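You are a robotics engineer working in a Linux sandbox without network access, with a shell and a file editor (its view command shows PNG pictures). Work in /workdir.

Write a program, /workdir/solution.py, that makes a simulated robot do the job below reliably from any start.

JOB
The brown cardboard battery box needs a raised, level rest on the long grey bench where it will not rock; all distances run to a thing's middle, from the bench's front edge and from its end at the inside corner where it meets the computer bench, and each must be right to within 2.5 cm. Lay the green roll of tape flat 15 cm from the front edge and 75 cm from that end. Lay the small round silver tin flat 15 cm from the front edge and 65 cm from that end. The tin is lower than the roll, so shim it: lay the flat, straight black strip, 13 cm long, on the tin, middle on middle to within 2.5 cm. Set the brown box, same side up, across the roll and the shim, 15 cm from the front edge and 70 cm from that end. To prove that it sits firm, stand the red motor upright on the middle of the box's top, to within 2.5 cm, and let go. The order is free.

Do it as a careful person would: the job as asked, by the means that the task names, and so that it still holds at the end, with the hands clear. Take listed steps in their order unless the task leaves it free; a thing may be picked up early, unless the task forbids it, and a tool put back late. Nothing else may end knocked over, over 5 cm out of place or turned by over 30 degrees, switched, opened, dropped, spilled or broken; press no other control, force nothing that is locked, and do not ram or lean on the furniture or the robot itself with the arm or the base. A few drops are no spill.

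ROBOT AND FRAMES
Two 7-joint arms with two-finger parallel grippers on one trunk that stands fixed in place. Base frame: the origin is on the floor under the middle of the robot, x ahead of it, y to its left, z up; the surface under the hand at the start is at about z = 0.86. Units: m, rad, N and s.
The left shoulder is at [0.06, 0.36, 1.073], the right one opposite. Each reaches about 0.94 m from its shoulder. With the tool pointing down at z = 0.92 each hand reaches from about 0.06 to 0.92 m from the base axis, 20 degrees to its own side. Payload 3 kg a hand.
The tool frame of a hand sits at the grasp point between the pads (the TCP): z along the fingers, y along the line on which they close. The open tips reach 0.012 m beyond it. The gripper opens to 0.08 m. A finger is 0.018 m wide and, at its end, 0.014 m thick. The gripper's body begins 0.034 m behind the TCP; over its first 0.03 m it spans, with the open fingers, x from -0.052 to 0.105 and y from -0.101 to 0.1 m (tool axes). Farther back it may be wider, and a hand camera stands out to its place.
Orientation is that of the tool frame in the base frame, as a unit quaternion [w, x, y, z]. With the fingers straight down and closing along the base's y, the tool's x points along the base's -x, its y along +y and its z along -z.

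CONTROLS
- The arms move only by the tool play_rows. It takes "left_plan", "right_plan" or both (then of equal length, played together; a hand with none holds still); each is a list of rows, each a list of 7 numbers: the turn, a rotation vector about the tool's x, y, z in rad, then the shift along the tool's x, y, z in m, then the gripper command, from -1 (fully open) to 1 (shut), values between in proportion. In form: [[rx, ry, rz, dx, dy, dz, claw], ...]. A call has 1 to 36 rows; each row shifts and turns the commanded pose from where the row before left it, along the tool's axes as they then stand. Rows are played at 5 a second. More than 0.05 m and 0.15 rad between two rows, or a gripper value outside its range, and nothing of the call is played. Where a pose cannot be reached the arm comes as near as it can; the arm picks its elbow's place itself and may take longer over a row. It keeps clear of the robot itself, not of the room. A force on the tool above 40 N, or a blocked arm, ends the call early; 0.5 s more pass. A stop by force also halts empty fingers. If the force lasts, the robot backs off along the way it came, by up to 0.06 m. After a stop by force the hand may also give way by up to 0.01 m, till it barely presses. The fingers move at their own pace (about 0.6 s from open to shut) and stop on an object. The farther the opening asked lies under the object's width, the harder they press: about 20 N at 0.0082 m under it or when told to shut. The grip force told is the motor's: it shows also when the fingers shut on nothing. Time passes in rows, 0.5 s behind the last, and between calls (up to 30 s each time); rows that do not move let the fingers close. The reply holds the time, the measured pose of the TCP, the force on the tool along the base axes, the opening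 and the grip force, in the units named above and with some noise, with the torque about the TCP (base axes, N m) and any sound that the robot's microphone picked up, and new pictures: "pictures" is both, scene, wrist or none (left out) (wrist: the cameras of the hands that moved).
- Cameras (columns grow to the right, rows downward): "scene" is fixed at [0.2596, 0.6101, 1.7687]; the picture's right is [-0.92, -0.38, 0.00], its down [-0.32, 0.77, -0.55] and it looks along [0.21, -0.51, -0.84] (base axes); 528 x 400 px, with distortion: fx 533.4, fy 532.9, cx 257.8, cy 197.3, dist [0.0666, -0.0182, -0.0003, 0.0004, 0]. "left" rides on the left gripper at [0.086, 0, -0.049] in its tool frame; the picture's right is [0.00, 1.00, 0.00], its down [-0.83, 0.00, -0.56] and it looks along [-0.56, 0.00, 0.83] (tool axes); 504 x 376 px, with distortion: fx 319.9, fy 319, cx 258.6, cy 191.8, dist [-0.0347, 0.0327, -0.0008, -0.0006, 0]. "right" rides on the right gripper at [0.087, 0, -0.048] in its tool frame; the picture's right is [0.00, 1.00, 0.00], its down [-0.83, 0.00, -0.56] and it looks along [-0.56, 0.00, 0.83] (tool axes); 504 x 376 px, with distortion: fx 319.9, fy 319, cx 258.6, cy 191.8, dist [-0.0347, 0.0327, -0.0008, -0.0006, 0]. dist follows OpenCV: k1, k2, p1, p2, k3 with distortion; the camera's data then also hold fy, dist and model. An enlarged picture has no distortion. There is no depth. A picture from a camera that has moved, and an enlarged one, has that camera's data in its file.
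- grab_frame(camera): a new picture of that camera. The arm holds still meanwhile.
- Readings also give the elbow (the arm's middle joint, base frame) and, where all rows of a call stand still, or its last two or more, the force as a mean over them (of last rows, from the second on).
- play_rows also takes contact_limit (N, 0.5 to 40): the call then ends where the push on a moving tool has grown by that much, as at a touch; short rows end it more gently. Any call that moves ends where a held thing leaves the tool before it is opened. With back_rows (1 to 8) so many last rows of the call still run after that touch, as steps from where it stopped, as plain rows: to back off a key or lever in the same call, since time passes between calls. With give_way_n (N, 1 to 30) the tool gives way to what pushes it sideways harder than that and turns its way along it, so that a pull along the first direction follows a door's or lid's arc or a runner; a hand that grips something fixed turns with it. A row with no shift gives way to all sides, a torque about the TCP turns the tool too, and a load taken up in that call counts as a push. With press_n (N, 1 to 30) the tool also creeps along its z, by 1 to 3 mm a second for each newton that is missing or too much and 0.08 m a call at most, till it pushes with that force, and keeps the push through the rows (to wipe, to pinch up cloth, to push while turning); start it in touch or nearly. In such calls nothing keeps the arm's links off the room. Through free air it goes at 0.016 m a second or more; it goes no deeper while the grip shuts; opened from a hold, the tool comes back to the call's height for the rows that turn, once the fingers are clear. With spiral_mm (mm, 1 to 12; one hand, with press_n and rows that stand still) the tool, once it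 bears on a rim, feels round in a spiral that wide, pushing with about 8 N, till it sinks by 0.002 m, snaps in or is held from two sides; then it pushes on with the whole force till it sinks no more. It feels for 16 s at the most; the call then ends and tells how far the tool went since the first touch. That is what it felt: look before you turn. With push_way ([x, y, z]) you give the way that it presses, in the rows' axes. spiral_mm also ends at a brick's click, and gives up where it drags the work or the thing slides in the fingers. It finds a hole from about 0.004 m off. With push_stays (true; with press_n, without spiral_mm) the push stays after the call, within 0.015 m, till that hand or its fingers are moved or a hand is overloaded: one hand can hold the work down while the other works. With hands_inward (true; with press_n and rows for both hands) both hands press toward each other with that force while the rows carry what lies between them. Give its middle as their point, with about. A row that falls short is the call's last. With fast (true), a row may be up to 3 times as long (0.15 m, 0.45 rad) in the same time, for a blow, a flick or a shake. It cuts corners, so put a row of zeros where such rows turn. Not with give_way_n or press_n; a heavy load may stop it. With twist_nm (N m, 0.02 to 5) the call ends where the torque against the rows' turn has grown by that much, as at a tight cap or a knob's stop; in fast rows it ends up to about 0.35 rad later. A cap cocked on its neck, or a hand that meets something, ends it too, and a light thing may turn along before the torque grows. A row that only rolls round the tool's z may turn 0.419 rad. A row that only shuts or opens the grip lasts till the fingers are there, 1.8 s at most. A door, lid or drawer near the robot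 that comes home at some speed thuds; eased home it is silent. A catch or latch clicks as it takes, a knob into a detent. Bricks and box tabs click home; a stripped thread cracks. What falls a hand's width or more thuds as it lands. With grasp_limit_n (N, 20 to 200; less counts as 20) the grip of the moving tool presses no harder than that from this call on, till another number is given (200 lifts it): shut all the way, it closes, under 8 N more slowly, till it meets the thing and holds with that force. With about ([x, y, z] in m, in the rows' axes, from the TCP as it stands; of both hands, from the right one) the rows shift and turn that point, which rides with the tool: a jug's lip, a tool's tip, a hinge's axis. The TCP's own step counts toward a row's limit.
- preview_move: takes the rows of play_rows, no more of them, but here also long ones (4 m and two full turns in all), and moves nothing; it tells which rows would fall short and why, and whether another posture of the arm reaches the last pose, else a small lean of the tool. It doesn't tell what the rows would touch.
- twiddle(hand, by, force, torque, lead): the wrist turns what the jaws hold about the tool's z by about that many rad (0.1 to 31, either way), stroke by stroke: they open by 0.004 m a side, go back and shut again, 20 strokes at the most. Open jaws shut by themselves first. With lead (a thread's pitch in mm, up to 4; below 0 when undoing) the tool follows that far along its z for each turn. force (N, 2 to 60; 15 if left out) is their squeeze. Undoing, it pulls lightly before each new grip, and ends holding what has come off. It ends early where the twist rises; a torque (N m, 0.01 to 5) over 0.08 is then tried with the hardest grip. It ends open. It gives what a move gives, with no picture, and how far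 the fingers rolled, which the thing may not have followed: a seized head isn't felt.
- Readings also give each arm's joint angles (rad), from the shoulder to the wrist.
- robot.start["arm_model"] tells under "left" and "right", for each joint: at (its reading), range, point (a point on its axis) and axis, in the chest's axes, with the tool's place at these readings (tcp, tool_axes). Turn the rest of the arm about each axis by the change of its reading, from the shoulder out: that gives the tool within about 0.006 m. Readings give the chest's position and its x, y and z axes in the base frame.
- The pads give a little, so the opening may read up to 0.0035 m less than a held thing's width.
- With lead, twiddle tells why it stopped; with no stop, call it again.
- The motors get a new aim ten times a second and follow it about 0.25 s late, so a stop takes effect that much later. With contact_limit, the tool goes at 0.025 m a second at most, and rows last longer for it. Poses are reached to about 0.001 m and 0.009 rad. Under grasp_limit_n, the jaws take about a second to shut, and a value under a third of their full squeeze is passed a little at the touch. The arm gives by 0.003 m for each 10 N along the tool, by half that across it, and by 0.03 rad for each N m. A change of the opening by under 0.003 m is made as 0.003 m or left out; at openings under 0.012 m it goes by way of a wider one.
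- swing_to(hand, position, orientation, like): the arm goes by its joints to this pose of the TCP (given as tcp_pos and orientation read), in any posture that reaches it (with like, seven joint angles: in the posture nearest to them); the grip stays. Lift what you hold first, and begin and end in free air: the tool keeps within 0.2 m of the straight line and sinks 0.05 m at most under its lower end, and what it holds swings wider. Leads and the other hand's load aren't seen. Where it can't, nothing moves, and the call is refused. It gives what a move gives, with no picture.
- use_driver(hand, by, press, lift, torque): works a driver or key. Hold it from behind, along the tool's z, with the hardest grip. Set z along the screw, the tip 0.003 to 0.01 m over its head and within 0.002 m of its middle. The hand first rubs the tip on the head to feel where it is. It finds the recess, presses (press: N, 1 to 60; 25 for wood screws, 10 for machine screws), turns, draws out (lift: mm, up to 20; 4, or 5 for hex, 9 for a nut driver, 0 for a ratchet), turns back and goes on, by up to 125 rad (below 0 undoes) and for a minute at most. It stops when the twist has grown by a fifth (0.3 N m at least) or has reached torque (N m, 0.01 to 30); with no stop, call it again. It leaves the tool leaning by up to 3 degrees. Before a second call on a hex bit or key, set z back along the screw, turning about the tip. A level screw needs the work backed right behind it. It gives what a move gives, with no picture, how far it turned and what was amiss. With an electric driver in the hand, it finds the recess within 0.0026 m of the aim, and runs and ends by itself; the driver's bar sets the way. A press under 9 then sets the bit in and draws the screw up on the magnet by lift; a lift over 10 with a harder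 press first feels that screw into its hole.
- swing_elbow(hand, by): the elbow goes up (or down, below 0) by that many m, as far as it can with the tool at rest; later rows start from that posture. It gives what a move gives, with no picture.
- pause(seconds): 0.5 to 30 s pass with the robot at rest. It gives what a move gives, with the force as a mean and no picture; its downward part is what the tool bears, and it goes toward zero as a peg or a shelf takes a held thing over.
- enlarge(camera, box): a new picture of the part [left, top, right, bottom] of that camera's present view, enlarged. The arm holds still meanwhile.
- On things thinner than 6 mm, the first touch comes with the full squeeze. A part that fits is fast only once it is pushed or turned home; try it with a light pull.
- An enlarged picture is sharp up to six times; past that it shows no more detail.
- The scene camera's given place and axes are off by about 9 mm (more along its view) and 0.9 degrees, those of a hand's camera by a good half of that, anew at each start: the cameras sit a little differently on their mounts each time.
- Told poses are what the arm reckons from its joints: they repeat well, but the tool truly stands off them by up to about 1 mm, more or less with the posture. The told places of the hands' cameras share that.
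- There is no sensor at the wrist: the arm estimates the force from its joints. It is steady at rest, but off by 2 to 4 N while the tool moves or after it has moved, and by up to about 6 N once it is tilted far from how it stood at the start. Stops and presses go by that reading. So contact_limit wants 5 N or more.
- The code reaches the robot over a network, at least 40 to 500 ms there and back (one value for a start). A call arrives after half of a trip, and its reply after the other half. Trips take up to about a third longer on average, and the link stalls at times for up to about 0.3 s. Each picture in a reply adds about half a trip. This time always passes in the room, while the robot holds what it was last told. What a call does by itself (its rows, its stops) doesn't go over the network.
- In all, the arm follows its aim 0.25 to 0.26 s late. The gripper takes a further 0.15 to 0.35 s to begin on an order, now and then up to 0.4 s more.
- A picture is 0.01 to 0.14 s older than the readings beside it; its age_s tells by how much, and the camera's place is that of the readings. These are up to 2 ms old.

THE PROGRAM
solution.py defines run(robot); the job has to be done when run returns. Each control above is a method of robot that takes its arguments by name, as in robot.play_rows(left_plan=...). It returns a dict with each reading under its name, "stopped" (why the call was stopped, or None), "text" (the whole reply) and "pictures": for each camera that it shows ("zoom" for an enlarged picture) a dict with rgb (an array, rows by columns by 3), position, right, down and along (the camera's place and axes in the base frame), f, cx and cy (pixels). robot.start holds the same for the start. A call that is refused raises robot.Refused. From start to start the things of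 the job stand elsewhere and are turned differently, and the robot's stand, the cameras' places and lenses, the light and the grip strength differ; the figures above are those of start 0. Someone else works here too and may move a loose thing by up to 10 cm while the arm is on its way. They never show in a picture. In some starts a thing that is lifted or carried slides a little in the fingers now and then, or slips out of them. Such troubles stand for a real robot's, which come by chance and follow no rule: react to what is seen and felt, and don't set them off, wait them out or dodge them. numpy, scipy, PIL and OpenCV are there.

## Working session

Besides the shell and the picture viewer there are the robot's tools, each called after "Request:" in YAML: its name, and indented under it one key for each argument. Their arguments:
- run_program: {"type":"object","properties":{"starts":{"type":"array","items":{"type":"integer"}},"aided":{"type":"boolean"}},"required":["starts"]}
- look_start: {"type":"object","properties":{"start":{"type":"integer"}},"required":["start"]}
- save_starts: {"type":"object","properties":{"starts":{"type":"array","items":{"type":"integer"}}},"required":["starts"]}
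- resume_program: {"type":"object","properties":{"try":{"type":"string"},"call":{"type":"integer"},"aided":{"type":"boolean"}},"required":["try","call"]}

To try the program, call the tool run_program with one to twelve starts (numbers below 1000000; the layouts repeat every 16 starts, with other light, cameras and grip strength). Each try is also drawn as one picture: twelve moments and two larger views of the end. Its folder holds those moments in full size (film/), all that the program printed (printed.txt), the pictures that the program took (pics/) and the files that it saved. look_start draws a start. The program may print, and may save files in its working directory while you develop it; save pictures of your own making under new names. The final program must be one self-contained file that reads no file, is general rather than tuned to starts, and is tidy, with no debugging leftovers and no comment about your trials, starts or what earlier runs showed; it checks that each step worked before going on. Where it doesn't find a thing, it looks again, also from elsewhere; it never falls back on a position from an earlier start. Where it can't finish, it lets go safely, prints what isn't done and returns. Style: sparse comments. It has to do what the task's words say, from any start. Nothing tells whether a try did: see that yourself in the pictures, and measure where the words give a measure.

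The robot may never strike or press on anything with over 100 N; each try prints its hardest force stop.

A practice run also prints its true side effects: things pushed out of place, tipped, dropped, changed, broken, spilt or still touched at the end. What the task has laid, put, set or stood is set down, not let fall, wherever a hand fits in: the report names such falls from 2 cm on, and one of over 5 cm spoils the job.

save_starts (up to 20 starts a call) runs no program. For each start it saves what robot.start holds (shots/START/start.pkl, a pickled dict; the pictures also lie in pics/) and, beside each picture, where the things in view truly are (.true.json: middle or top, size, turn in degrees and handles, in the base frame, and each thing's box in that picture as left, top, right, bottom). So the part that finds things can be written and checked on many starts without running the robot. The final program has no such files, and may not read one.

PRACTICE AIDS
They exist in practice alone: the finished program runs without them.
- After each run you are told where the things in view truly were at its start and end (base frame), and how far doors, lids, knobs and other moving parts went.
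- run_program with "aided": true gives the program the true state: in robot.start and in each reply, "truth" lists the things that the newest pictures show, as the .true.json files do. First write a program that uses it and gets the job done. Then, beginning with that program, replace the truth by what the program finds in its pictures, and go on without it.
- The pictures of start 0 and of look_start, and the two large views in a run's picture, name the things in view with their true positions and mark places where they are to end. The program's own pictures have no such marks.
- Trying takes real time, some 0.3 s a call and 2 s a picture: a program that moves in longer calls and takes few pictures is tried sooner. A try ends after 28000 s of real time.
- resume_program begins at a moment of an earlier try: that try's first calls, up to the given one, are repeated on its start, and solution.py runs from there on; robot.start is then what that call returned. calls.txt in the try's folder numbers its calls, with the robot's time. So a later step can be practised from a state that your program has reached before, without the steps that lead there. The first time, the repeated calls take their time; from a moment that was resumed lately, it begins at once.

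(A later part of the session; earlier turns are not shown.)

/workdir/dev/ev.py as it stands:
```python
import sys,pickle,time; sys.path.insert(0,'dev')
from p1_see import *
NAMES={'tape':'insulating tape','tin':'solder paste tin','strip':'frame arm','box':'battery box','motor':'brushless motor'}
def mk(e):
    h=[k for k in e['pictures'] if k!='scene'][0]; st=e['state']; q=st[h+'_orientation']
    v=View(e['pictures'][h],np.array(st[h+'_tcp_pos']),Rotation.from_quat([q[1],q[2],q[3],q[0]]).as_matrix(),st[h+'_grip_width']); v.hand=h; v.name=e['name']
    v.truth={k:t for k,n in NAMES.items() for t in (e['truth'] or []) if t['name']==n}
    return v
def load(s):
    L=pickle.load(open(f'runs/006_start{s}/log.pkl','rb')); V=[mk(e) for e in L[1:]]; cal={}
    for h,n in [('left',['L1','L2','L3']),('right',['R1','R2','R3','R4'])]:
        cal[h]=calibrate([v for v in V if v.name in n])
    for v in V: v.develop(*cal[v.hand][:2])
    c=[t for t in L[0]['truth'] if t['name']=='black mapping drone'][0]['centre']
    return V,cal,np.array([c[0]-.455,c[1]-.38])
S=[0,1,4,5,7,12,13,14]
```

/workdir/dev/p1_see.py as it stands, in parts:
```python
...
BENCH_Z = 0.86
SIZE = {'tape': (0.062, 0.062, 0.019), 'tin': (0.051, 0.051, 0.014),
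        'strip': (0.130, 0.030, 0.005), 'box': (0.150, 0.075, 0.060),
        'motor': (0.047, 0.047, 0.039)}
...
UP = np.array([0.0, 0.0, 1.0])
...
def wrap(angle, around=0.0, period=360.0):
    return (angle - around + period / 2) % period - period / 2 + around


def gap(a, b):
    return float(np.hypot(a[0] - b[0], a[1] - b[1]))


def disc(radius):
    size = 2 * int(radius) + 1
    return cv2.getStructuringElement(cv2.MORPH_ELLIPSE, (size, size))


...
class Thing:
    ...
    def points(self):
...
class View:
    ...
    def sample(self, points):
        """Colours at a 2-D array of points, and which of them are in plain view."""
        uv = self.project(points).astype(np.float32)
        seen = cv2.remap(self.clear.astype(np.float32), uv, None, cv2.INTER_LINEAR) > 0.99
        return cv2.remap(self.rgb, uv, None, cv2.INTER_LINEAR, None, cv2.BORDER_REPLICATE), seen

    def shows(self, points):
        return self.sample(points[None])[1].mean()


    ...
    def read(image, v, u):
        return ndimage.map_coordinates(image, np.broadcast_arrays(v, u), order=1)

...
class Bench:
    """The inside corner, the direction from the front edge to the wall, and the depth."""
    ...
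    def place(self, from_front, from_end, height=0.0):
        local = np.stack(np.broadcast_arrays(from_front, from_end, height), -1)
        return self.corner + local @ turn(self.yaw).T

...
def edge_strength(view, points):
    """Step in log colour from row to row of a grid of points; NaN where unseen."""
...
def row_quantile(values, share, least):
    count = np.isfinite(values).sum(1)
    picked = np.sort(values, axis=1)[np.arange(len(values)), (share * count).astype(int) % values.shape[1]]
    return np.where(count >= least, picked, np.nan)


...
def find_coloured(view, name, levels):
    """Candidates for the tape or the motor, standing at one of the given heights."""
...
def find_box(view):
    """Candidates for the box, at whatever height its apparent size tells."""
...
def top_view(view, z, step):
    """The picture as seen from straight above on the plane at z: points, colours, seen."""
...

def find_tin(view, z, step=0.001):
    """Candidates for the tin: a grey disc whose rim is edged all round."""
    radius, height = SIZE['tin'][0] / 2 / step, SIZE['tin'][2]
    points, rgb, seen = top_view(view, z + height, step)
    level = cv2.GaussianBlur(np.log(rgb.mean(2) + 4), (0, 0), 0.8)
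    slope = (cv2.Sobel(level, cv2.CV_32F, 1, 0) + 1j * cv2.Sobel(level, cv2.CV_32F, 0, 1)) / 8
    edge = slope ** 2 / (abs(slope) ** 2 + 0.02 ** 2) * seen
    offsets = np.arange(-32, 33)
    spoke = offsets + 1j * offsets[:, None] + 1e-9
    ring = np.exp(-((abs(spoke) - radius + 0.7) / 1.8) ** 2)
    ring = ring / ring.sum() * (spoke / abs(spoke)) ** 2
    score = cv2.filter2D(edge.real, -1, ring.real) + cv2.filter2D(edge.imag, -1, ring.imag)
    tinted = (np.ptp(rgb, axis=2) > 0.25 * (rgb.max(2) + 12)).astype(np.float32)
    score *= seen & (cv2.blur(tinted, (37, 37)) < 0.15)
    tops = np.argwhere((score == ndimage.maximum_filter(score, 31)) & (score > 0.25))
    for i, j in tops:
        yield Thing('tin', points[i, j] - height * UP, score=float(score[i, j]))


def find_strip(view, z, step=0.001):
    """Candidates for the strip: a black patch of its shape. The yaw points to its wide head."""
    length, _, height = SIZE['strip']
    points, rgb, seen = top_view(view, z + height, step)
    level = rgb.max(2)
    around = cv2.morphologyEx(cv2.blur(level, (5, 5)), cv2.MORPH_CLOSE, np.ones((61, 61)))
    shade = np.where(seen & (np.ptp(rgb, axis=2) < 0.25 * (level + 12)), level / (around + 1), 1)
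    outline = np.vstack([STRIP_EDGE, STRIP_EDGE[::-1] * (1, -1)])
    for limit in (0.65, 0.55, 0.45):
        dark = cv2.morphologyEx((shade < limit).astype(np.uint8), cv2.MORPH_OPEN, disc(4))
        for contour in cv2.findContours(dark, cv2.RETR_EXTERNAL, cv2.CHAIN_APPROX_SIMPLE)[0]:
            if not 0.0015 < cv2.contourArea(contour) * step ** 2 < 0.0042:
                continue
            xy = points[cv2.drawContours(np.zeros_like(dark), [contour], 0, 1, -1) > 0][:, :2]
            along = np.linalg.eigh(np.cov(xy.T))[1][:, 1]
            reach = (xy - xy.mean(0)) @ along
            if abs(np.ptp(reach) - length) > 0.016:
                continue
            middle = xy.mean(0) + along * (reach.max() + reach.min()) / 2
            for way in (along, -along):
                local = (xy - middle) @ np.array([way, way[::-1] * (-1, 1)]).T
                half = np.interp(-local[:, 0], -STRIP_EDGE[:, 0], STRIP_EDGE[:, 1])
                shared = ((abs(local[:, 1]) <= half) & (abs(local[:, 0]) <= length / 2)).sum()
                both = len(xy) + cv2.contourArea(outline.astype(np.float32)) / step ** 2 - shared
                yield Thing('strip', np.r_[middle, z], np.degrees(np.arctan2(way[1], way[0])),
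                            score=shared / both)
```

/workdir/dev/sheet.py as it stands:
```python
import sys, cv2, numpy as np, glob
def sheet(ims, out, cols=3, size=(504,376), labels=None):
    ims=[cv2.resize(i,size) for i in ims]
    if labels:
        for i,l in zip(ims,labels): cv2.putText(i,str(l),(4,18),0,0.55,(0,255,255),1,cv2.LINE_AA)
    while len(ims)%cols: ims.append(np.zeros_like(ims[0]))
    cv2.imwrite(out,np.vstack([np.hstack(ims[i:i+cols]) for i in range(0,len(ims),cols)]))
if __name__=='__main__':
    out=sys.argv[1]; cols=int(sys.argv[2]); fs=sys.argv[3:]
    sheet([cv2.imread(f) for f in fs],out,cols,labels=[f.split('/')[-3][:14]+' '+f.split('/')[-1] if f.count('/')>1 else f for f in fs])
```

View /workdir/v.png

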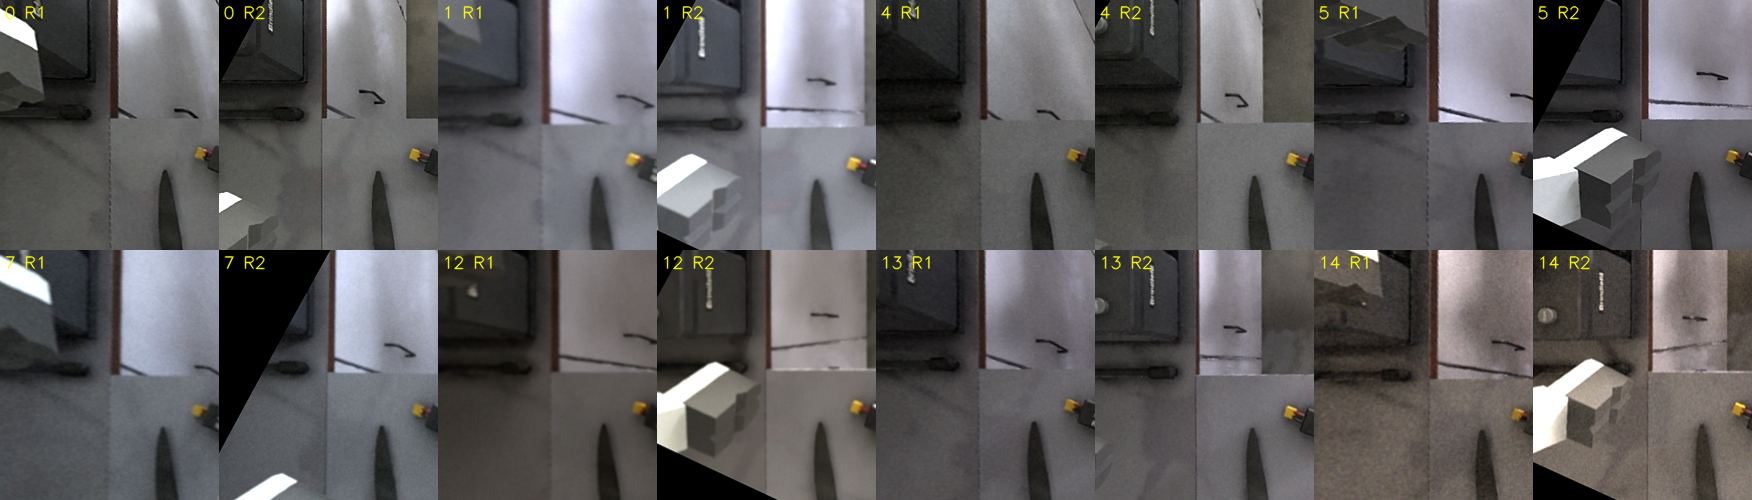

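```bash
cd /workdir && cat > t.py <<'EOF'
import sys; sys.path.insert(0,'dev')
from ev import *
from sheet import sheet
D={}
for s in S:
    D[s]=load(s)
    print(s,[((c[0][:3]*1000).round(1),np.degrees(c[0][3:]).round(2),c[2]) for c in D[s][1].values()],D[s][2])
pickle.dump(D,open('/tmp/D.pkl','wb'))
V=D[12][0]
sheet([v.raw[...,::-1].copy() for v in V[:9]],'v.png',3,labels=[v.name for v in V[:9]])
views=V[:7]
xs, ys = np.arange(0.1, 1.0, 0.002), np.arange(-0.6, 0.6, 0.008)
grid = Bench(BENCH_Z * UP, 0, 0).place(xs[:, None], ys)
P=[row_quantile(abs(edge_strength(v, grid)).max(2), 0.4, 25) for v in views]
o=D[12][2]
for x0 in (0.2+o[0],0.7+o[0]):
    i=np.argmin(abs(xs-x0))
    print(x0); print(np.array(P)[:,i-5:i+6].round(2))
EOF
python t.py
```

```text
0 [(array([-0.7, -2.8,  7.3]), array([-0.36,  0.22,  0.84]), np.True_), (array([1.8, 7.9, 3.2]), array([0.18, 0.62, 0.15]), np.True_)] [0. 0.]
1 [(array([ 3. ,  0.4, -0.3]), array([-0.08,  0.53, -0.12]), np.True_), (array([1. , 0.2, 0.6]), array([0.28, 0.2 , 0.4 ]), np.True_)] [ 0.1  -0.05]
4 [(array([-6.1,  4.4,  3.7]), array([-0.11, -0.13,  0.22]), np.True_), (array([-1.4,  1.7, 10.4]), array([0.11, 0.48, 0.45]), np.True_)] [0.   0.05]
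5 [(array([ 4.3, -3.9, -6.1]), array([-0.02, -0.05,  0.35]), np.True_), (array([ 0.7,  8.8, -1.9]), array([ 0.29,  0.31, -1.21]), np.True_)] [ 0.1 -0.1]
7 [(array([ 3.8, -2.8,  5.2]), array([-0.19,  0.34, -0.05]), np.True_), (array([-0.6, -1.1,  6.9]), array([-0.08, -0.33, -0.54]), np.True_)] [ 0.  -0.1]
12 [(array([-0.9,  1.2,  0.1]), array([0.04, 0.42, 0.14]), np.True_), (array([ 1.7,  0.4, -6.2]), array([-0.56,  0.18,  0.06]), np.True_)] [ 0.15 -0.05]
13 [(array([4.7, 2.5, 3.7]), array([-0.18, -0.33, -0.04]), np.True_), (array([-0.1, -4.9,  0.5]), array([-0.09,  0.89,  0.16]), np.True_)] [0.1  0.05]
14 [(array([ 0.6, -3.8, -0. ]), array([ 0.09, -0.07,  0.19]), np.True_), (array([ -3.7,   4.8, -13.9]), array([-0.28, -0.18, -0.29]), np.False_)] [0.15 0.  ]
0.35
[[0.03 0.04 0.13 0.24 0.29 0.27 0.17 0.07 0.01 0.01 0.01]
 [0.02 0.03 0.08 0.16 0.21 0.2  0.14 0.05 0.01 0.01 0.01]
 [0.02 0.08 0.18 0.25 0.27 0.26 0.2  0.06 0.02 0.01 0.01]
 [ nan  nan  nan  nan  nan  nan  nan  nan  nan  nan  nan]
 [0.03 0.11 0.18 0.15 0.1  0.11 0.22 0.18 0.06 0.01 0.01]
 [0.02 0.03 0.06 0.12 0.18 0.2  0.17 0.1  0.03 0.01 0.01]
 [0.02 0.04 0.08 0.18 0.29 0.34 0.28 0.13 0.03 0.01 0.01]]
0.8499999999999999
[[nan nan nan nan nan nan nan nan nan nan nan]
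 [nan nan nan nan nan nan nan nan nan nan nan]
 [nan nan nan nan nan nan nan nan nan nan nan]
 [nan nan nan nan nan nan nan nan nan nan nan]
 [nan nan nan nan nan nan nan nan nan nan nan]
 [nan nan nan nan nan nan nan nan nan nan nan]
 [nan nan nan nan nan nan nan nan nan nan nan]]
```

View /workdir/v.png

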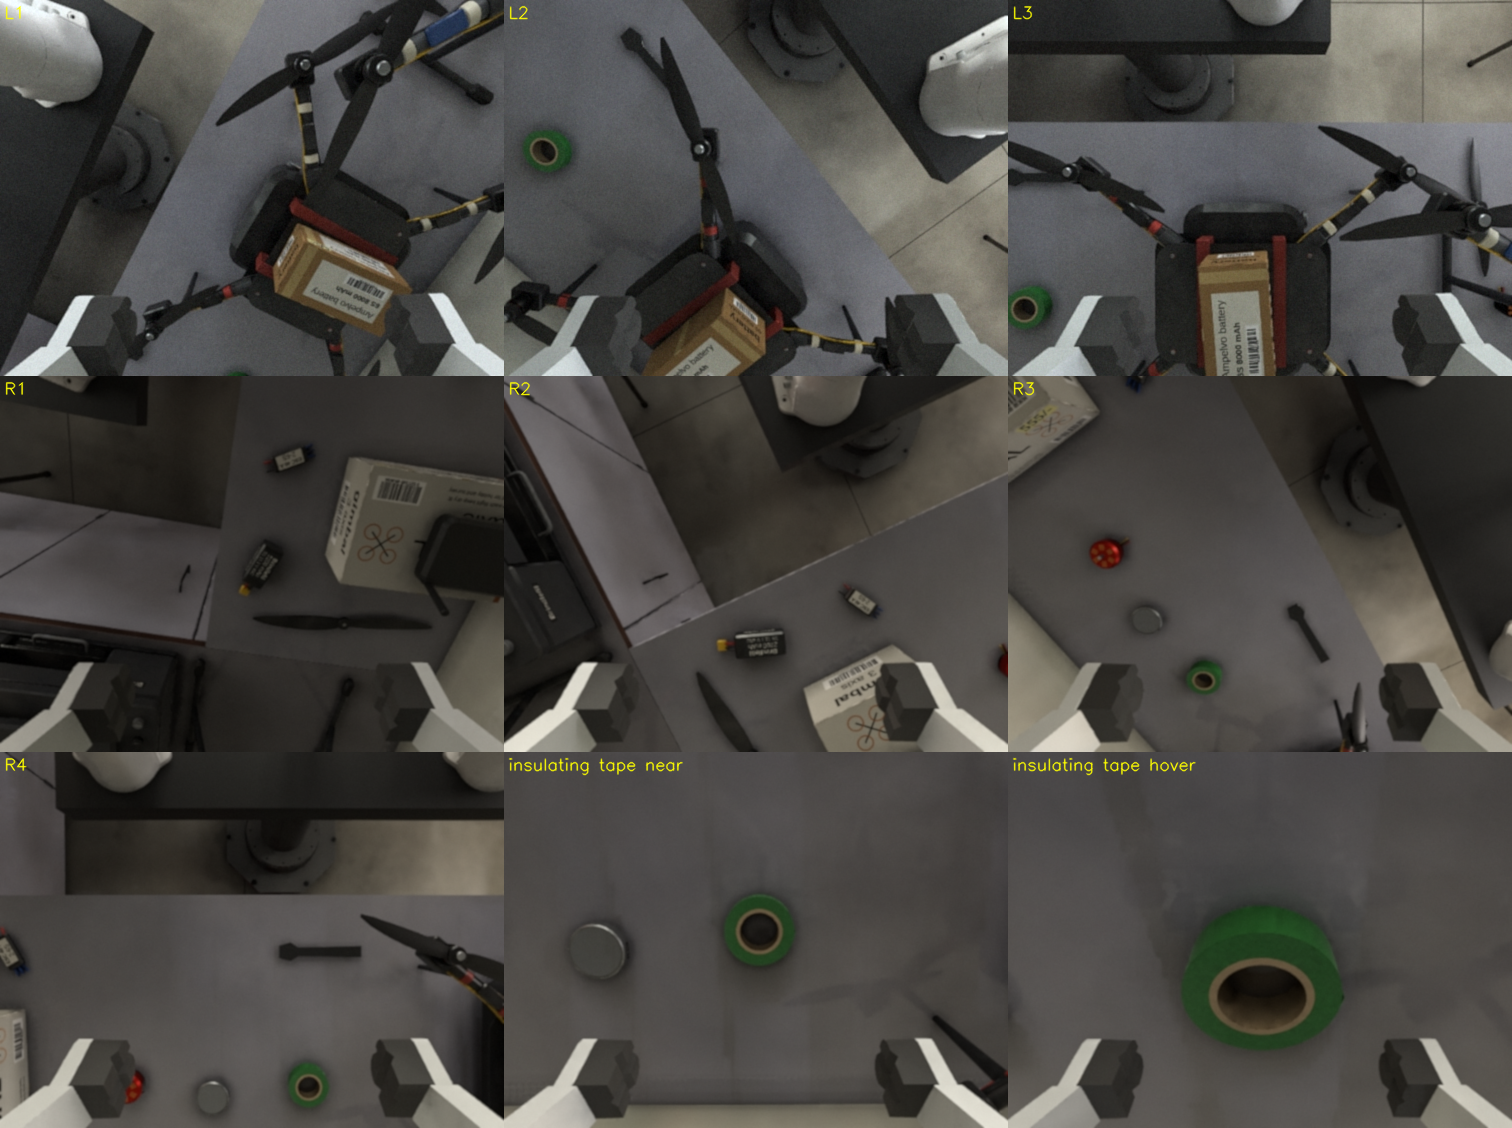

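```bash
cd /workdir && cat > t.py <<'EOF'
import sys; sys.path.insert(0,'dev')
from ev import *
D=pickle.load(open('/tmp/D.pkl','rb'))
name=sys.argv[1]
def true_foot(t):
    c=np.array(t['centre']); c[2]=t['foot_top_z'][0]
    if name=='motor': c[:2]-=0.0075*np.array([np.cos(np.radians(t['yaw'])),np.sin(np.radians(t['yaw']))])
    return c
T=0;N=0
for s in S:
    V=D[s][0]; out=[]
    for v in V:
        t=v.truth.get(name)
        if NAMES[name] in v.name and v.name.split()[-1] in('lifted','over','lost'): continue
        if v.name.split()[-1] in('lifted','over'): continue
        z=true_foot(t)[2] if t else BENCH_Z
        t0=time.time()
        C=list(find_tin(v,z) if name=='tin' else find_strip(v,z) if name=='strip' else find_box(v) if name=='box' else find_coloured(v,name,[z]))
        T+=time.time()-t0;N+=1
        C.sort(key=lambda c:-c.score)
        nm=v.name if len(v.name)<3 else [k for k in NAMES if NAMES[k] in v.name][0][:3]+'.'+v.name.split()[-1][:2]
        good=[c for c in C if t and gap(c.foot,true_foot(t))<0.02]
        bad=[c for c in C if not(t and gap(c.foot,true_foot(t))<0.02)]
        vis=v.shows(Thing(name,true_foot(t),t['yaw']).points()) if t else 0
        r=''
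        if good:
            e=(good[0].foot-true_foot(t))*1000
            r+='%.2f(%.0f,%.0f'%(good[0].score,e[0],e[1])+(',%.0f'%e[2] if name=='box' else '')+(' %.0f°'%wrap(good[0].yaw-t['yaw'],0,180) if name in('box','strip') else '')+')'
        elif vis>0.9: r+='MISS'
        if bad and bad[0].score>0.3: r+=' F%.2f'%bad[0].score
        if r: out.append(nm+':'+r)
    print(s,' '.join(out))
print(T/N)
EOF
for n in tape tin; do echo $n; python t.py $n; done
```

```text
tape
0 L1:0.96(-3,-2) L2:0.97(-2,1) L3:0.97(-3,0) R3:0.98(0,-2) R4:0.98(1,-1) tap.ne:0.98(0,-1) tap.ho:0.99(-0,-0) tap.pl:0.98(0,-1) tin.pl:0.98(-1,0) str.ne:0.99(1,1) str.pl:0.98(-0,-0) R5:0.97(-0,-2) box.pl:MISS mot.pl:MISS R6:MISS
1 L1:0.94(-2,-3) L2:0.98(1,-2) L3:0.97(-0,-3) R3:0.96(1,0) R4:0.97(1,-0) tap.ne:0.96(1,-0) tap.ho:0.97(1,-0) tap.pl:0.97(1,-0) tin.pl:0.98(1,1) str.ne:0.98(1,1) str.pl:0.97(1,1) box.pl:MISS mot.pl:MISS R6:MISS
4 L1:0.97(1,-1) L2:0.97(1,-1) L3:0.97(0,-1) R3:0.97(1,-1) R4:0.96(1,-1) tap.ne:0.96(1,-1) tap.ho:0.97(0,-0) tap.pl:0.97(1,-1) tin.pl:0.97(1,-0) str.ne:0.98(0,-0) str.pl:0.97(1,-0) R5:0.98(1,-2) box.pl:MISS L4:MISS mot.pl:MISS R6:MISS
5 L2:0.98(-1,-1) L3:0.95(-2,-3) R3:0.96(-3,2) R4:0.97(-2,4) tap.ne:0.96(-1,-1) tap.ho:0.96(0,-1) tap.pl:0.96(-1,-0) tin.ne:0.97(-2,-2) tin.pl:0.98(-3,1) str.ne:0.98(4,2) str.pl:0.98(-3,1) box.ne:0.97(-1,0) box.pl:MISS mot.pl:MISS R6:MISS
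7 L1:0.94(2,-0) L2:0.97(1,0) R3:0.96(1,1) R4:0.98(1,-0) tap.ne:0.98(1,-0) tap.ho:0.99(-1,0) tap.ne:0.98(-0,-0) tap.ho:0.98(-0,0) tap.pl:0.98(-0,0) tin.pl:0.97(-1,1) str.ne:0.99(-0,-0) str.pl:0.97(0,2) R5:0.97(-0,1) box.pl:MISS mot.pl:MISS R6:MISS
12 L2:0.98(-2,-2) L3:0.98(-3,-2) R3:0.97(0,-0) R4:0.97(0,-0) tap.ne:0.97(0,-0) tap.ho:0.99(-0,0) tap.pl:0.96(1,-0) tin.pl:0.98(0,0) str.ne:0.98(0,1) str.pl:0.98(1,-0) box.pl:MISS mot.pl:MISS R6:MISS
13 L1:0.98(-1,-2) L2:0.98(-1,-0) L3:0.96(-1,-1) R3:0.95(-0,1) R4:0.96(-0,-0) tap.ne:0.97(-0,-0) tap.ho:0.98(-0,0) tap.pl:0.97(-0,-0) tin.pl:0.98(-0,1) str.ne:0.98(-0,1) str.pl:0.98(0,0) R5:0.97(-0,2) box.pl:MISS L4:MISS mot.pl:MISS R6:MISS
14 L1:0.95(-1,-0) L2:0.96(1,0) L3:0.96(-1,-1) R3:0.98(3,2) R4:0.97(3,1) tap.ne:0.96(0,-0) tap.ho:0.96(1,-0) tap.ne:0.96(1,-0) tap.ho:0.97(1,0) tap.ne:0.97(1,0) tap.ho:0.96(-0,-0) tap.pl:0.97(1,-0) tin.pl:0.98(1,1) str.ne:0.98(2,1) str.pl:0.97(1,1) box.pl:MISS L4:0.95(-1,1) mot.pl:MISS R6:MISS
0.010018409969650697
tin
0 L1: F0.47 L2:0.61(-8,3) F0.53 L3: F0.40 R1: F0.42 R2: F0.43 R3:0.69(-4,-3) F0.31 R4:0.51(-3,-2) F0.47 tap.ne:0.61(-2,2) tap.pl:0.57(-4,-1) tin.ne:0.62(-1,-4) tin.ho:0.66(1,1) tin.ne:0.75(-3,-1) tin.ho:0.72(-1,-0) tin.pl:0.66(-3,-3) str.pl:0.31(0,-10) R5:0.37(-1,-14) F0.45 box.ne: F0.37 box.ho: F0.47 box.pl:0.34(12,-12) F0.35 L4: F0.39 mot.pl:MISS R6:MISS F0.34
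1 L1: F0.44 L2: F0.39 L3: F0.48 R1: F0.47 R2: F0.43 R3:0.54(-4,1) F0.48 R4:0.56(-3,2) F0.47 tap.ne:0.65(-2,1) tap.pl:0.59(-2,0) tin.ne:0.64(-2,-1) tin.ho:0.59(-1,-1) tin.pl:0.65(-2,-1) str.ne: F0.44 str.pl:0.30(0,-10) R5:0.46(-2,-13) F0.48 box.ne: F0.36 box.ho: F0.42 box.pl:0.33(10,-11) L4: F0.43 mot.ne: F0.33 mot.pl:MISS F0.45 R6:MISS F0.37
4 L1:0.33(-1,15) F0.45 L2:0.60(-3,1) F0.44 L3:0.38(4,15) F0.43 R1: F0.44 R2: F0.41 R3:0.63(-2,-3) F0.34 R4:0.53(-3,-0) F0.45 tap.ne:0.55(-0,1) tap.pl:0.56(-2,0) tin.ne:0.64(-2,-1) tin.ho:0.63(-1,-0) tin.pl:0.64(-2,-1) str.pl:0.33(0,9) R5:0.36(-0,-14) F0.47 box.ne: F0.37 box.ho: F0.43 box.pl:0.35(13,-10) L4: F0.43 mot.ne: F0.32 mot.pl:MISS R6:MISS F0.35
5 L1: F0.52 L2: F0.50 L3: F0.45 R1: F0.44 R2: F0.42 R3:0.64(-4,3) F0.48 R4:0.64(-3,4) F0.50 tap.ne:0.70(-0,-1) tap.pl:0.66(-3,4) tin.ne:0.70(-1,1) tin.ho:0.44(3,-1) tin.ne:0.67(0,2) tin.ho:0.50(1,-1) tin.pl:0.70(-0,1) str.ne: F0.50 str.pl:0.34(-1,-0) R5:0.41(-5,3) F0.48 box.ne: F0.37 box.ho: F0.43 box.lo: F0.35 box.lo: F0.59 box.ne:0.41(1,13) F0.36 box.ho: F0.38 box.pl:0.29(9,0) F0.34 L4: F0.45 mot.ne: F0.33 mot.pl:MISS R6:MISS F0.33
7 L1: F0.61 L2: F0.47 L3: F0.48 R1: F0.45 R2: F0.47 R3:0.55(1,2) F0.35 R4:0.58(1,-4) F0.43 tap.ne:0.66(-3,0) tap.ne:0.62(-4,-1) tap.ho: F0.43 tap.pl:0.54(-6,1) tin.ne:0.66(0,3) tin.ho:0.47(-2,-1) tin.pl:0.67(-3,4) str.pl:0.32(-1,-9) R5:0.39(-0,-14) F0.52 box.ne: F0.37 box.ho: F0.40 box.pl:0.26(9,1) F0.33 L4: F0.46 mot.ne: F0.38 mot.pl:MISS R6:MISS F0.43
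12 L1: F0.50 L2: F0.48 L3: F0.57 R1: F0.47 R2: F0.44 R3:0.48(-4,0) F0.44 R4:0.58(-4,1) F0.43 tap.ne:0.61(-1,3) tap.pl:0.59(-3,-0) tin.ne:0.65(-2,-0) tin.ho:0.61(-2,-1) tin.pl:0.70(-3,0) str.ne: F0.41 str.pl:0.38(-2,8) R5:0.37(-2,-14) F0.48 box.ne: F0.38 box.ho: F0.43 box.pl:0.36(9,-11) F0.37 L4: F0.41 mot.ne: F0.40 mot.pl:MISS F0.37 R6:MISS F0.39
13 L1: F0.45 L2:0.58(-5,2) F0.41 L3: F0.53 R1: F0.38 R2: F0.44 R3:0.58(-4,-0) F0.42 R4:0.62(-3,2) F0.56 tap.ne:0.65(-3,2) tap.pl:0.62(-4,0) tin.ne:0.62(-3,-2) tin.ho:0.56(-1,0) tin.pl:0.63(-4,-2) str.ne: F0.43 str.pl:0.30(-1,-11) R5: F0.46 box.ne: F0.41 box.ho: F0.44 box.pl:0.34(9,-12) F0.32 L4: F0.47 mot.ne: F0.44 mot.pl:MISS R6:MISS F0.38
14 L1: F0.52 L2:0.36(-14,14) F0.41 L3: F0.50 R1: F0.43 R2: F0.38 R3:0.36(-3,1) F0.38 R4:0.54(-0,1) F0.45 tap.ne:0.63(-2,-1) F0.31 tap.ho:0.64(-2,-0) tap.ne:0.57(-1,0) tap.ne:0.55(-2,0) F0.31 tap.pl:0.62(-1,-1) tin.ne:0.63(-2,-1) tin.ho:0.60(-2,-1) tin.pl:0.68(-2,-1) str.ne: F0.47 str.pl:0.29(1,-11) R5: F0.45 box.ne: F0.38 box.ho: F0.43 box.pl:0.32(11,-12) F0.34 L4: F0.39 mot.ne: F0.37 mot.pl:MISS F0.33 R6:MISS F0.33
0.1305117350872432
```

```bash
cd /workdir && cat > t2.py <<'EOF'
import sys; sys.path.insert(0,'dev')
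from ev import *
from sheet import sheet
D=pickle.load(open('/tmp/D.pkl','rb'))
ims=[];lab=[]
for s in S:
    V=D[s][0]
    for nm in ['R3','R4','solder paste tin near','solder paste tin hover','solder paste tin placed','frame arm placed','R5']:
        v=[v for v in V if v.name==nm][-1]; t=v.truth['tin']; c=np.array(t['centre']); z=t['foot_top_z'][1]
        g=np.arange(-0.05,0.05,0.0005); x,y=np.meshgrid(g,g,indexing='ij')
        rgb,seen=v.sample(np.stack([x+c[0],y+c[1],0*x+z],-1))
        im=np.clip(rgb*110/np.median(rgb),0,255).astype(np.uint8)[...,::-1].copy()
        for a in range(0,360,30): cv2.circle(im,(int(round(100+51*np.cos(np.radians(a)))),int(round(100+51*np.sin(np.radians(a))))),0,(0,0,255),1)
        ims.append(im); lab.append(f'{s} {nm[-5:]}')
sheet(ims,'v.png',7,(200,200),lab)
EOF
python t2.py
```

```text
(no output)
```

View /workdir/v.png

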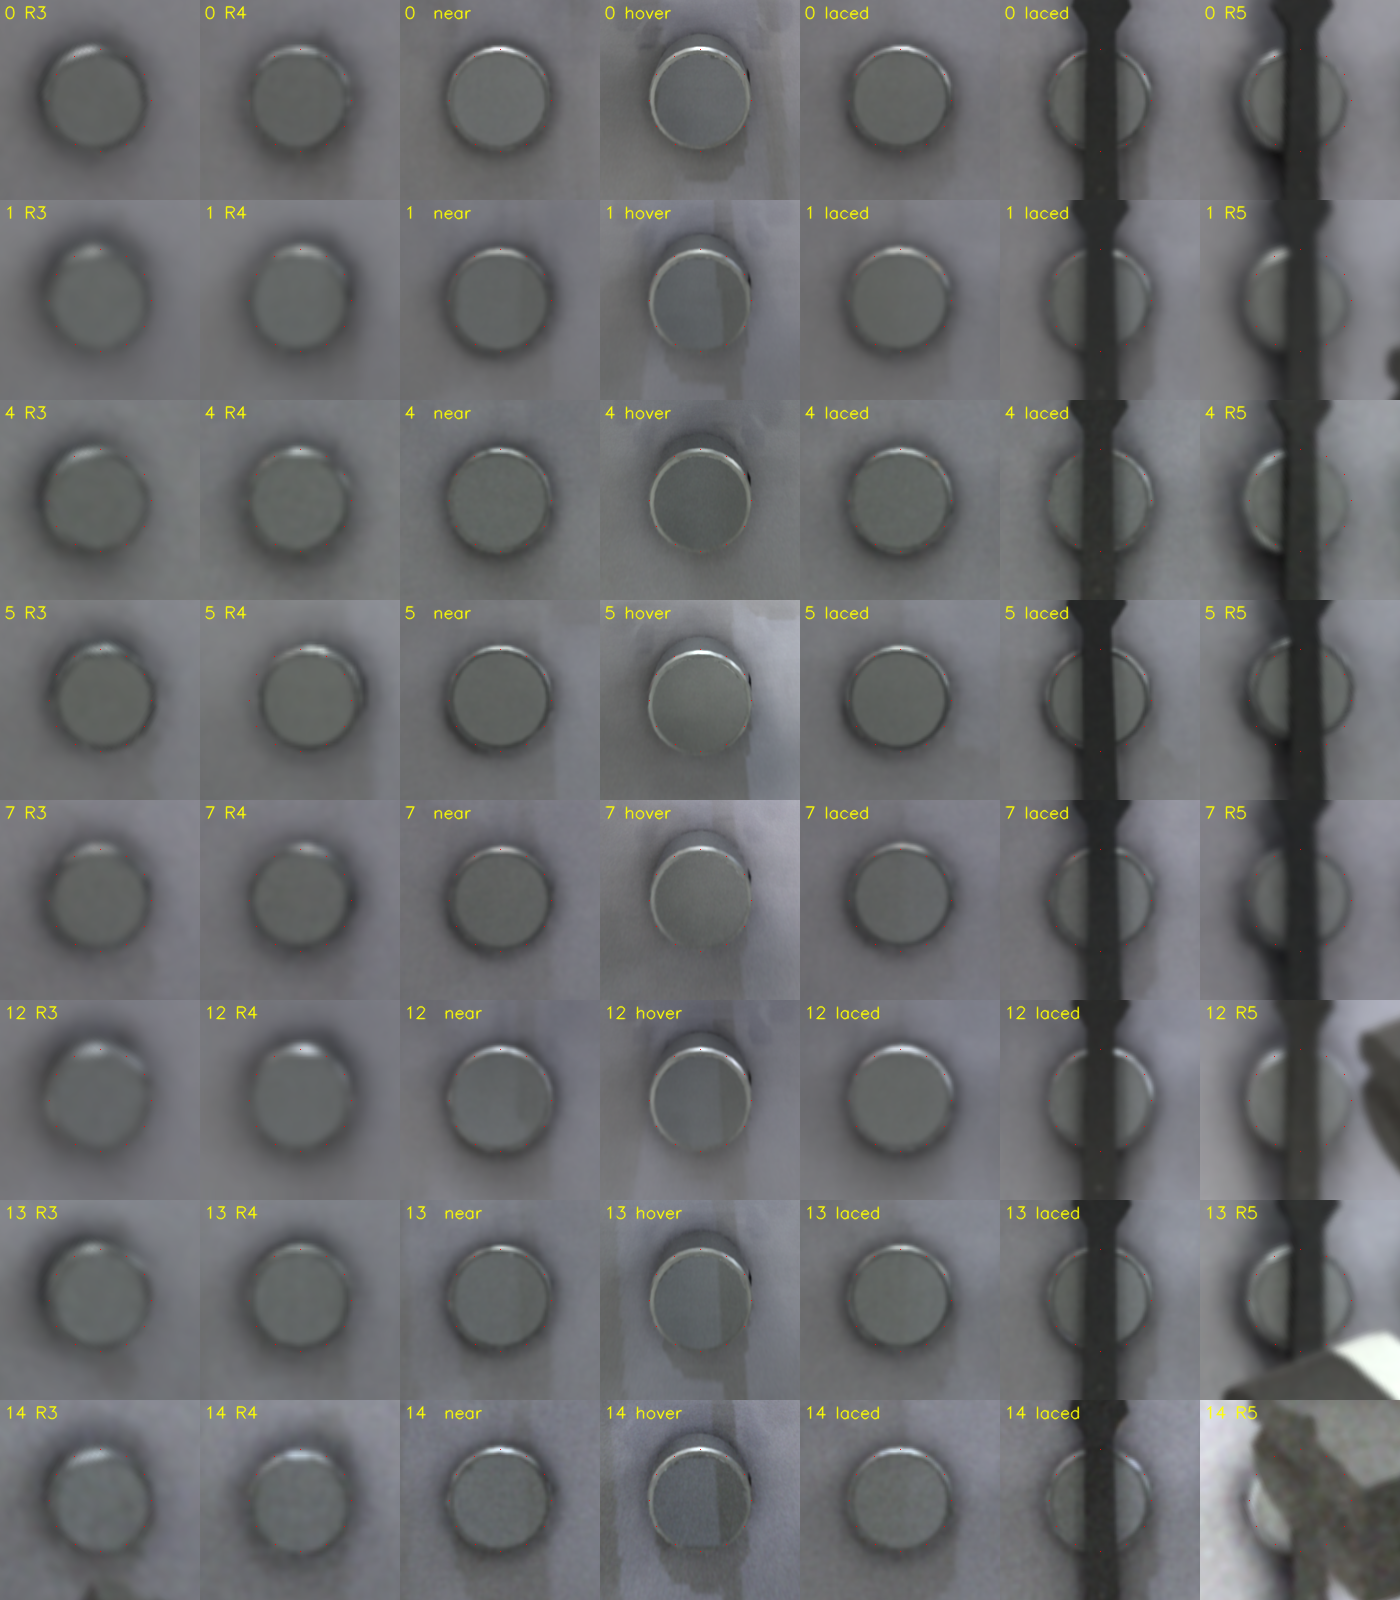

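```bash
cd /workdir && python - <<'EOF'
s=open('dev/p1_see.py').read()
a=s.index('def find_tin'); b=s.index('def find_strip')
new='''def shade(rgb, width):
    """Brightness relative to the surroundings, for dark things narrower than width."""
    level = rgb.mean(2)
    around = cv2.morphologyEx(cv2.blur(level, (7, 7)), cv2.MORPH_CLOSE, np.ones((width, width)))
    return level / (around + 1)


def find_tin(view, z, step=0.001):
    """Candidates for the tin: a smooth grey disc that is edged all round."""
    radius, height = SIZE['tin'][0] / 2 / step - 1.3, SIZE['tin'][2]
    points, rgb, seen = top_view(view, z + height, step)
    black = cv2.morphologyEx((shade(rgb, 41) < 0.6).astype(np.uint8), cv2.MORPH_OPEN, disc(4))
    seen = (seen & (cv2.dilate(black, disc(4)) == 0)).astype(np.float32)
    level = cv2.GaussianBlur(np.log(rgb.mean(2) + 4), (0, 0), 0.8)
    slope = (cv2.Sobel(level, cv2.CV_32F, 1, 0) + 1j * cv2.Sobel(level, cv2.CV_32F, 0, 1)) / 8
    edge = slope ** 2 / (abs(slope) ** 2 + 0.012 ** 2)
    spoke = np.arange(-32, 33) + 1j * np.arange(-32, 33)[:, None] + 1e-9
    ring, face = np.exp(-((abs(spoke) - radius) / 2) ** 2), (abs(spoke) < radius - 5) * 1.0

    def mean(values, kernel, pattern=1.0):
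        total = cv2.filter2D(values * seen, -1, kernel * pattern)
        return total / np.maximum(cv2.filter2D(seen, -1, kernel), 0.55 * kernel.sum())

    radial = (spoke / abs(spoke)) ** 2
    tinted = np.ptp(rgb, axis=2) > 0.25 * (rgb.max(2) + 12)
    score = (mean(edge.real, ring, radial.real) + mean(edge.imag, ring, radial.imag)
             - mean(np.minimum(abs(slope) / 0.03, 1) ** 2, face) - mean(tinted, face))
    for i, j in np.argwhere((score == ndimage.maximum_filter(score, 31)) & (score > 0.2)):
        yield Thing('tin', points[i, j] - height * UP, score=float(score[i, j]))


'''
s=s[:a]+new+s[b:]
open('dev/p1_see.py','w').write(s)
t=open('t.py').read()
t=t.replace("        C.sort(","        o=D[s][2]; C=[c for c in C if 0.2<c.foot[0]-o[0]<0.68]\n        C.sort(").replace("bad[0].score>0.3","bad[0].score>0.2")
open('t.py','w').write(t)
EOF
python t.py tin
```

```text
0 L1: F0.72 L2:0.49(-8,2) F0.52 L3: F0.54 R1: F0.48 R2: F0.55 R3:0.66(-3,-3) F0.68 R4:0.52(-2,-2) F0.51 tap.ne:0.59(-1,2) F0.29 tap.ho: F0.25 tap.pl:0.53(-4,-1) F0.37 tin.ne:0.62(-1,-3) tin.ho:0.67(1,0) tin.ne:0.77(-2,-1) F0.25 tin.ho:0.72(-0,-0) F0.21 tin.pl:0.67(-3,-1) F0.39 str.ne: F0.27 str.ho: F0.34 str.pl:0.36(-2,-1) F0.39 R5:0.52(0,-1) F0.55 box.ne: F0.44 box.ho: F0.26 box.pl:MISS F0.26 L4: F0.39 mot.ne: F0.39 mot.ho: F0.25 mot.pl:MISS F0.29 R6:MISS
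1 L1: F0.55 L2:0.36(-12,13) F0.59 L3: F0.71 R1: F0.45 R2: F0.54 R3:0.54(-3,-0) F0.65 R4:0.54(-3,1) F0.70 tap.ne:0.66(-1,1) F0.55 tap.ho: F0.40 tap.pl:0.61(-2,-1) F0.59 tin.ne:0.65(-2,-1) tin.ho:0.55(1,-1) tin.pl:0.68(-1,-2) F0.55 str.ne: F0.65 str.ho: F0.34 str.pl:0.34(1,-8) F0.59 R5:0.34(-3,-3) F0.57 box.ne: F0.57 box.ho: F0.31 box.pl:MISS F0.55 L4: F0.34 mot.ne: F0.35 mot.ho: F0.33 mot.pl:MISS F0.57 R6:MISS
4 L1:0.40(-1,4) F0.75 L2:0.58(-2,1) F0.51 L3: F0.65 R1: F0.51 R2: F0.42 R3:0.61(-2,-3) F0.58 R4:0.50(-2,-1) F0.56 tap.ne:0.56(2,1) F0.39 tap.pl:0.52(-1,-1) F0.44 tin.ne:0.67(-1,-2) tin.ho:0.65(0,-1) tin.pl:0.66(-1,-1) F0.44 str.ne: F0.36 str.ho: F0.26 str.pl:0.22(-5,-4) F0.44 R5:0.35(-1,-3) F0.47 box.ne: F0.64 box.ho: F0.27 box.pl:MISS F0.29 L4: F0.39 mot.ne: F0.28 mot.ho: F0.21 mot.pl:MISS F0.32 R6:MISS
5 L1: F0.36 L2: F0.60 L3: F0.51 R1: F0.44 R2: F0.47 R3:0.58(-4,3) F0.66 R4:0.63(-0,2) F0.34 tap.ne:0.72(1,-3) F0.26 tap.ho: F0.34 tap.pl:0.67(-3,3) F0.31 tin.ne:0.73(-1,1) F0.57 tin.ho:0.49(1,-2) tin.ne:0.72(0,1) F0.50 tin.ho:0.46(1,-0) tin.pl:0.75(-0,0) F0.31 str.ne: F0.54 str.ho: F0.34 str.pl:0.44(-1,-0) F0.39 R5:0.57(-4,3) F0.58 box.ne: F0.52 box.ho: F0.29 box.lo: F0.31 box.lo: F0.54 box.ne:0.62(-1,-2) F0.50 box.ho: F0.24 box.pl:MISS F0.45 L4: F0.41 mot.ne: F0.69 mot.ho: F0.41 mot.pl:MISS F0.42 R6:MISS F0.28
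7 L1: F0.41 L2: F0.41 L3: F0.55 R1: F0.64 R2: F0.51 R3:0.54(0,2) F0.57 R4:0.55(-1,-3) F0.71 tap.ne:0.67(-1,-3) F0.55 tap.ho: F0.51 tap.ne:0.62(-0,-3) F0.43 tap.ho:0.82(0,-0) F0.48 tap.pl:0.55(-1,-3) F0.31 tin.ne:0.67(0,2) F0.52 tin.ho:0.45(-2,-1) tin.pl:0.67(-2,3) F0.39 str.ne: F0.60 str.ho: F0.25 str.pl:0.33(2,2) F0.54 R5:0.41(-0,2) F0.67 box.ne: F0.59 box.ho: F0.33 box.pl:MISS F0.26 L4: F0.55 mot.ne: F0.57 mot.ho: F0.36 mot.pl:MISS F0.38 R6:MISS F0.25
12 L1: F0.44 L2: F0.36 L3: F0.65 R1: F0.51 R2: F0.55 R3:0.48(-3,-3) F0.70 R4:0.60(-4,1) F0.61 tap.ne:0.61(-0,2) F0.49 tap.ho:0.25(1,20) F0.28 tap.pl:0.57(-2,-1) F0.52 tin.ne:0.64(-0,-1) F0.55 tin.ho:0.62(-0,-2) F0.25 tin.pl:0.73(-2,-1) F0.51 str.ne: F0.52 str.ho: F0.27 str.pl:0.30(-5,-7) F0.53 R5:0.27(-2,-4) F0.49 box.ne: F0.53 box.ho: F0.34 box.pl:MISS F0.32 L4: F0.37 mot.ne: F0.41 mot.ho: F0.30 mot.pl:MISS F0.55 R6:MISS F0.23
13 L1: F0.76 L2:0.55(-5,2) F0.63 L3: F0.52 R1: F0.49 R2: F0.46 R3:0.55(-4,-1) F0.72 R4:0.62(-3,1) F0.81 tap.ne:0.65(-2,2) F0.42 tap.ho: F0.33 tap.pl:0.59(-3,-1) F0.42 tin.ne:0.60(-2,-1) F0.53 tin.ho:0.52(-0,-1) F0.21 tin.pl:0.65(-3,-1) F0.44 str.ne: F0.55 str.ho: F0.29 str.pl:0.34(-0,-9) F0.50 R5:0.24(-5,-1) F0.85 box.ne: F0.65 box.ho: F0.30 box.pl:MISS F0.45 L4: F0.46 mot.ne: F0.36 mot.ho: F0.26 mot.pl:MISS F0.47 R6:MISS
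14 L1: F0.63 L2:0.28(-4,1) F0.57 L3: F0.55 R1: F0.52 R2: F0.40 R3:0.48(-2,-1) F0.75 R4:0.45(-0,-0) F0.57 tap.ne:0.55(-1,-1) F0.39 tap.ho:0.55(-1,-0) F0.34 tap.ne:0.46(-1,0) F0.36 tap.ho: F0.49 tap.ne:0.42(-1,0) tap.ho: F0.38 tap.pl:0.49(-1,-2) F0.39 tin.ne:0.59(-0,-2) F0.22 tin.ho:0.48(0,-2) F0.37 tin.pl:0.63(-2,-1) F0.46 str.ne: F0.59 str.ho: F0.24 str.pl:0.30(2,-8) F0.44 R5:0.28(-3,-9) F0.44 box.ne: F0.58 box.ho: F0.26 box.pl:MISS F0.43 L4: F0.41 mot.ne: F0.46 mot.pl:MISS F0.38 R6:MISS F0.27
0.2470193288036596
```

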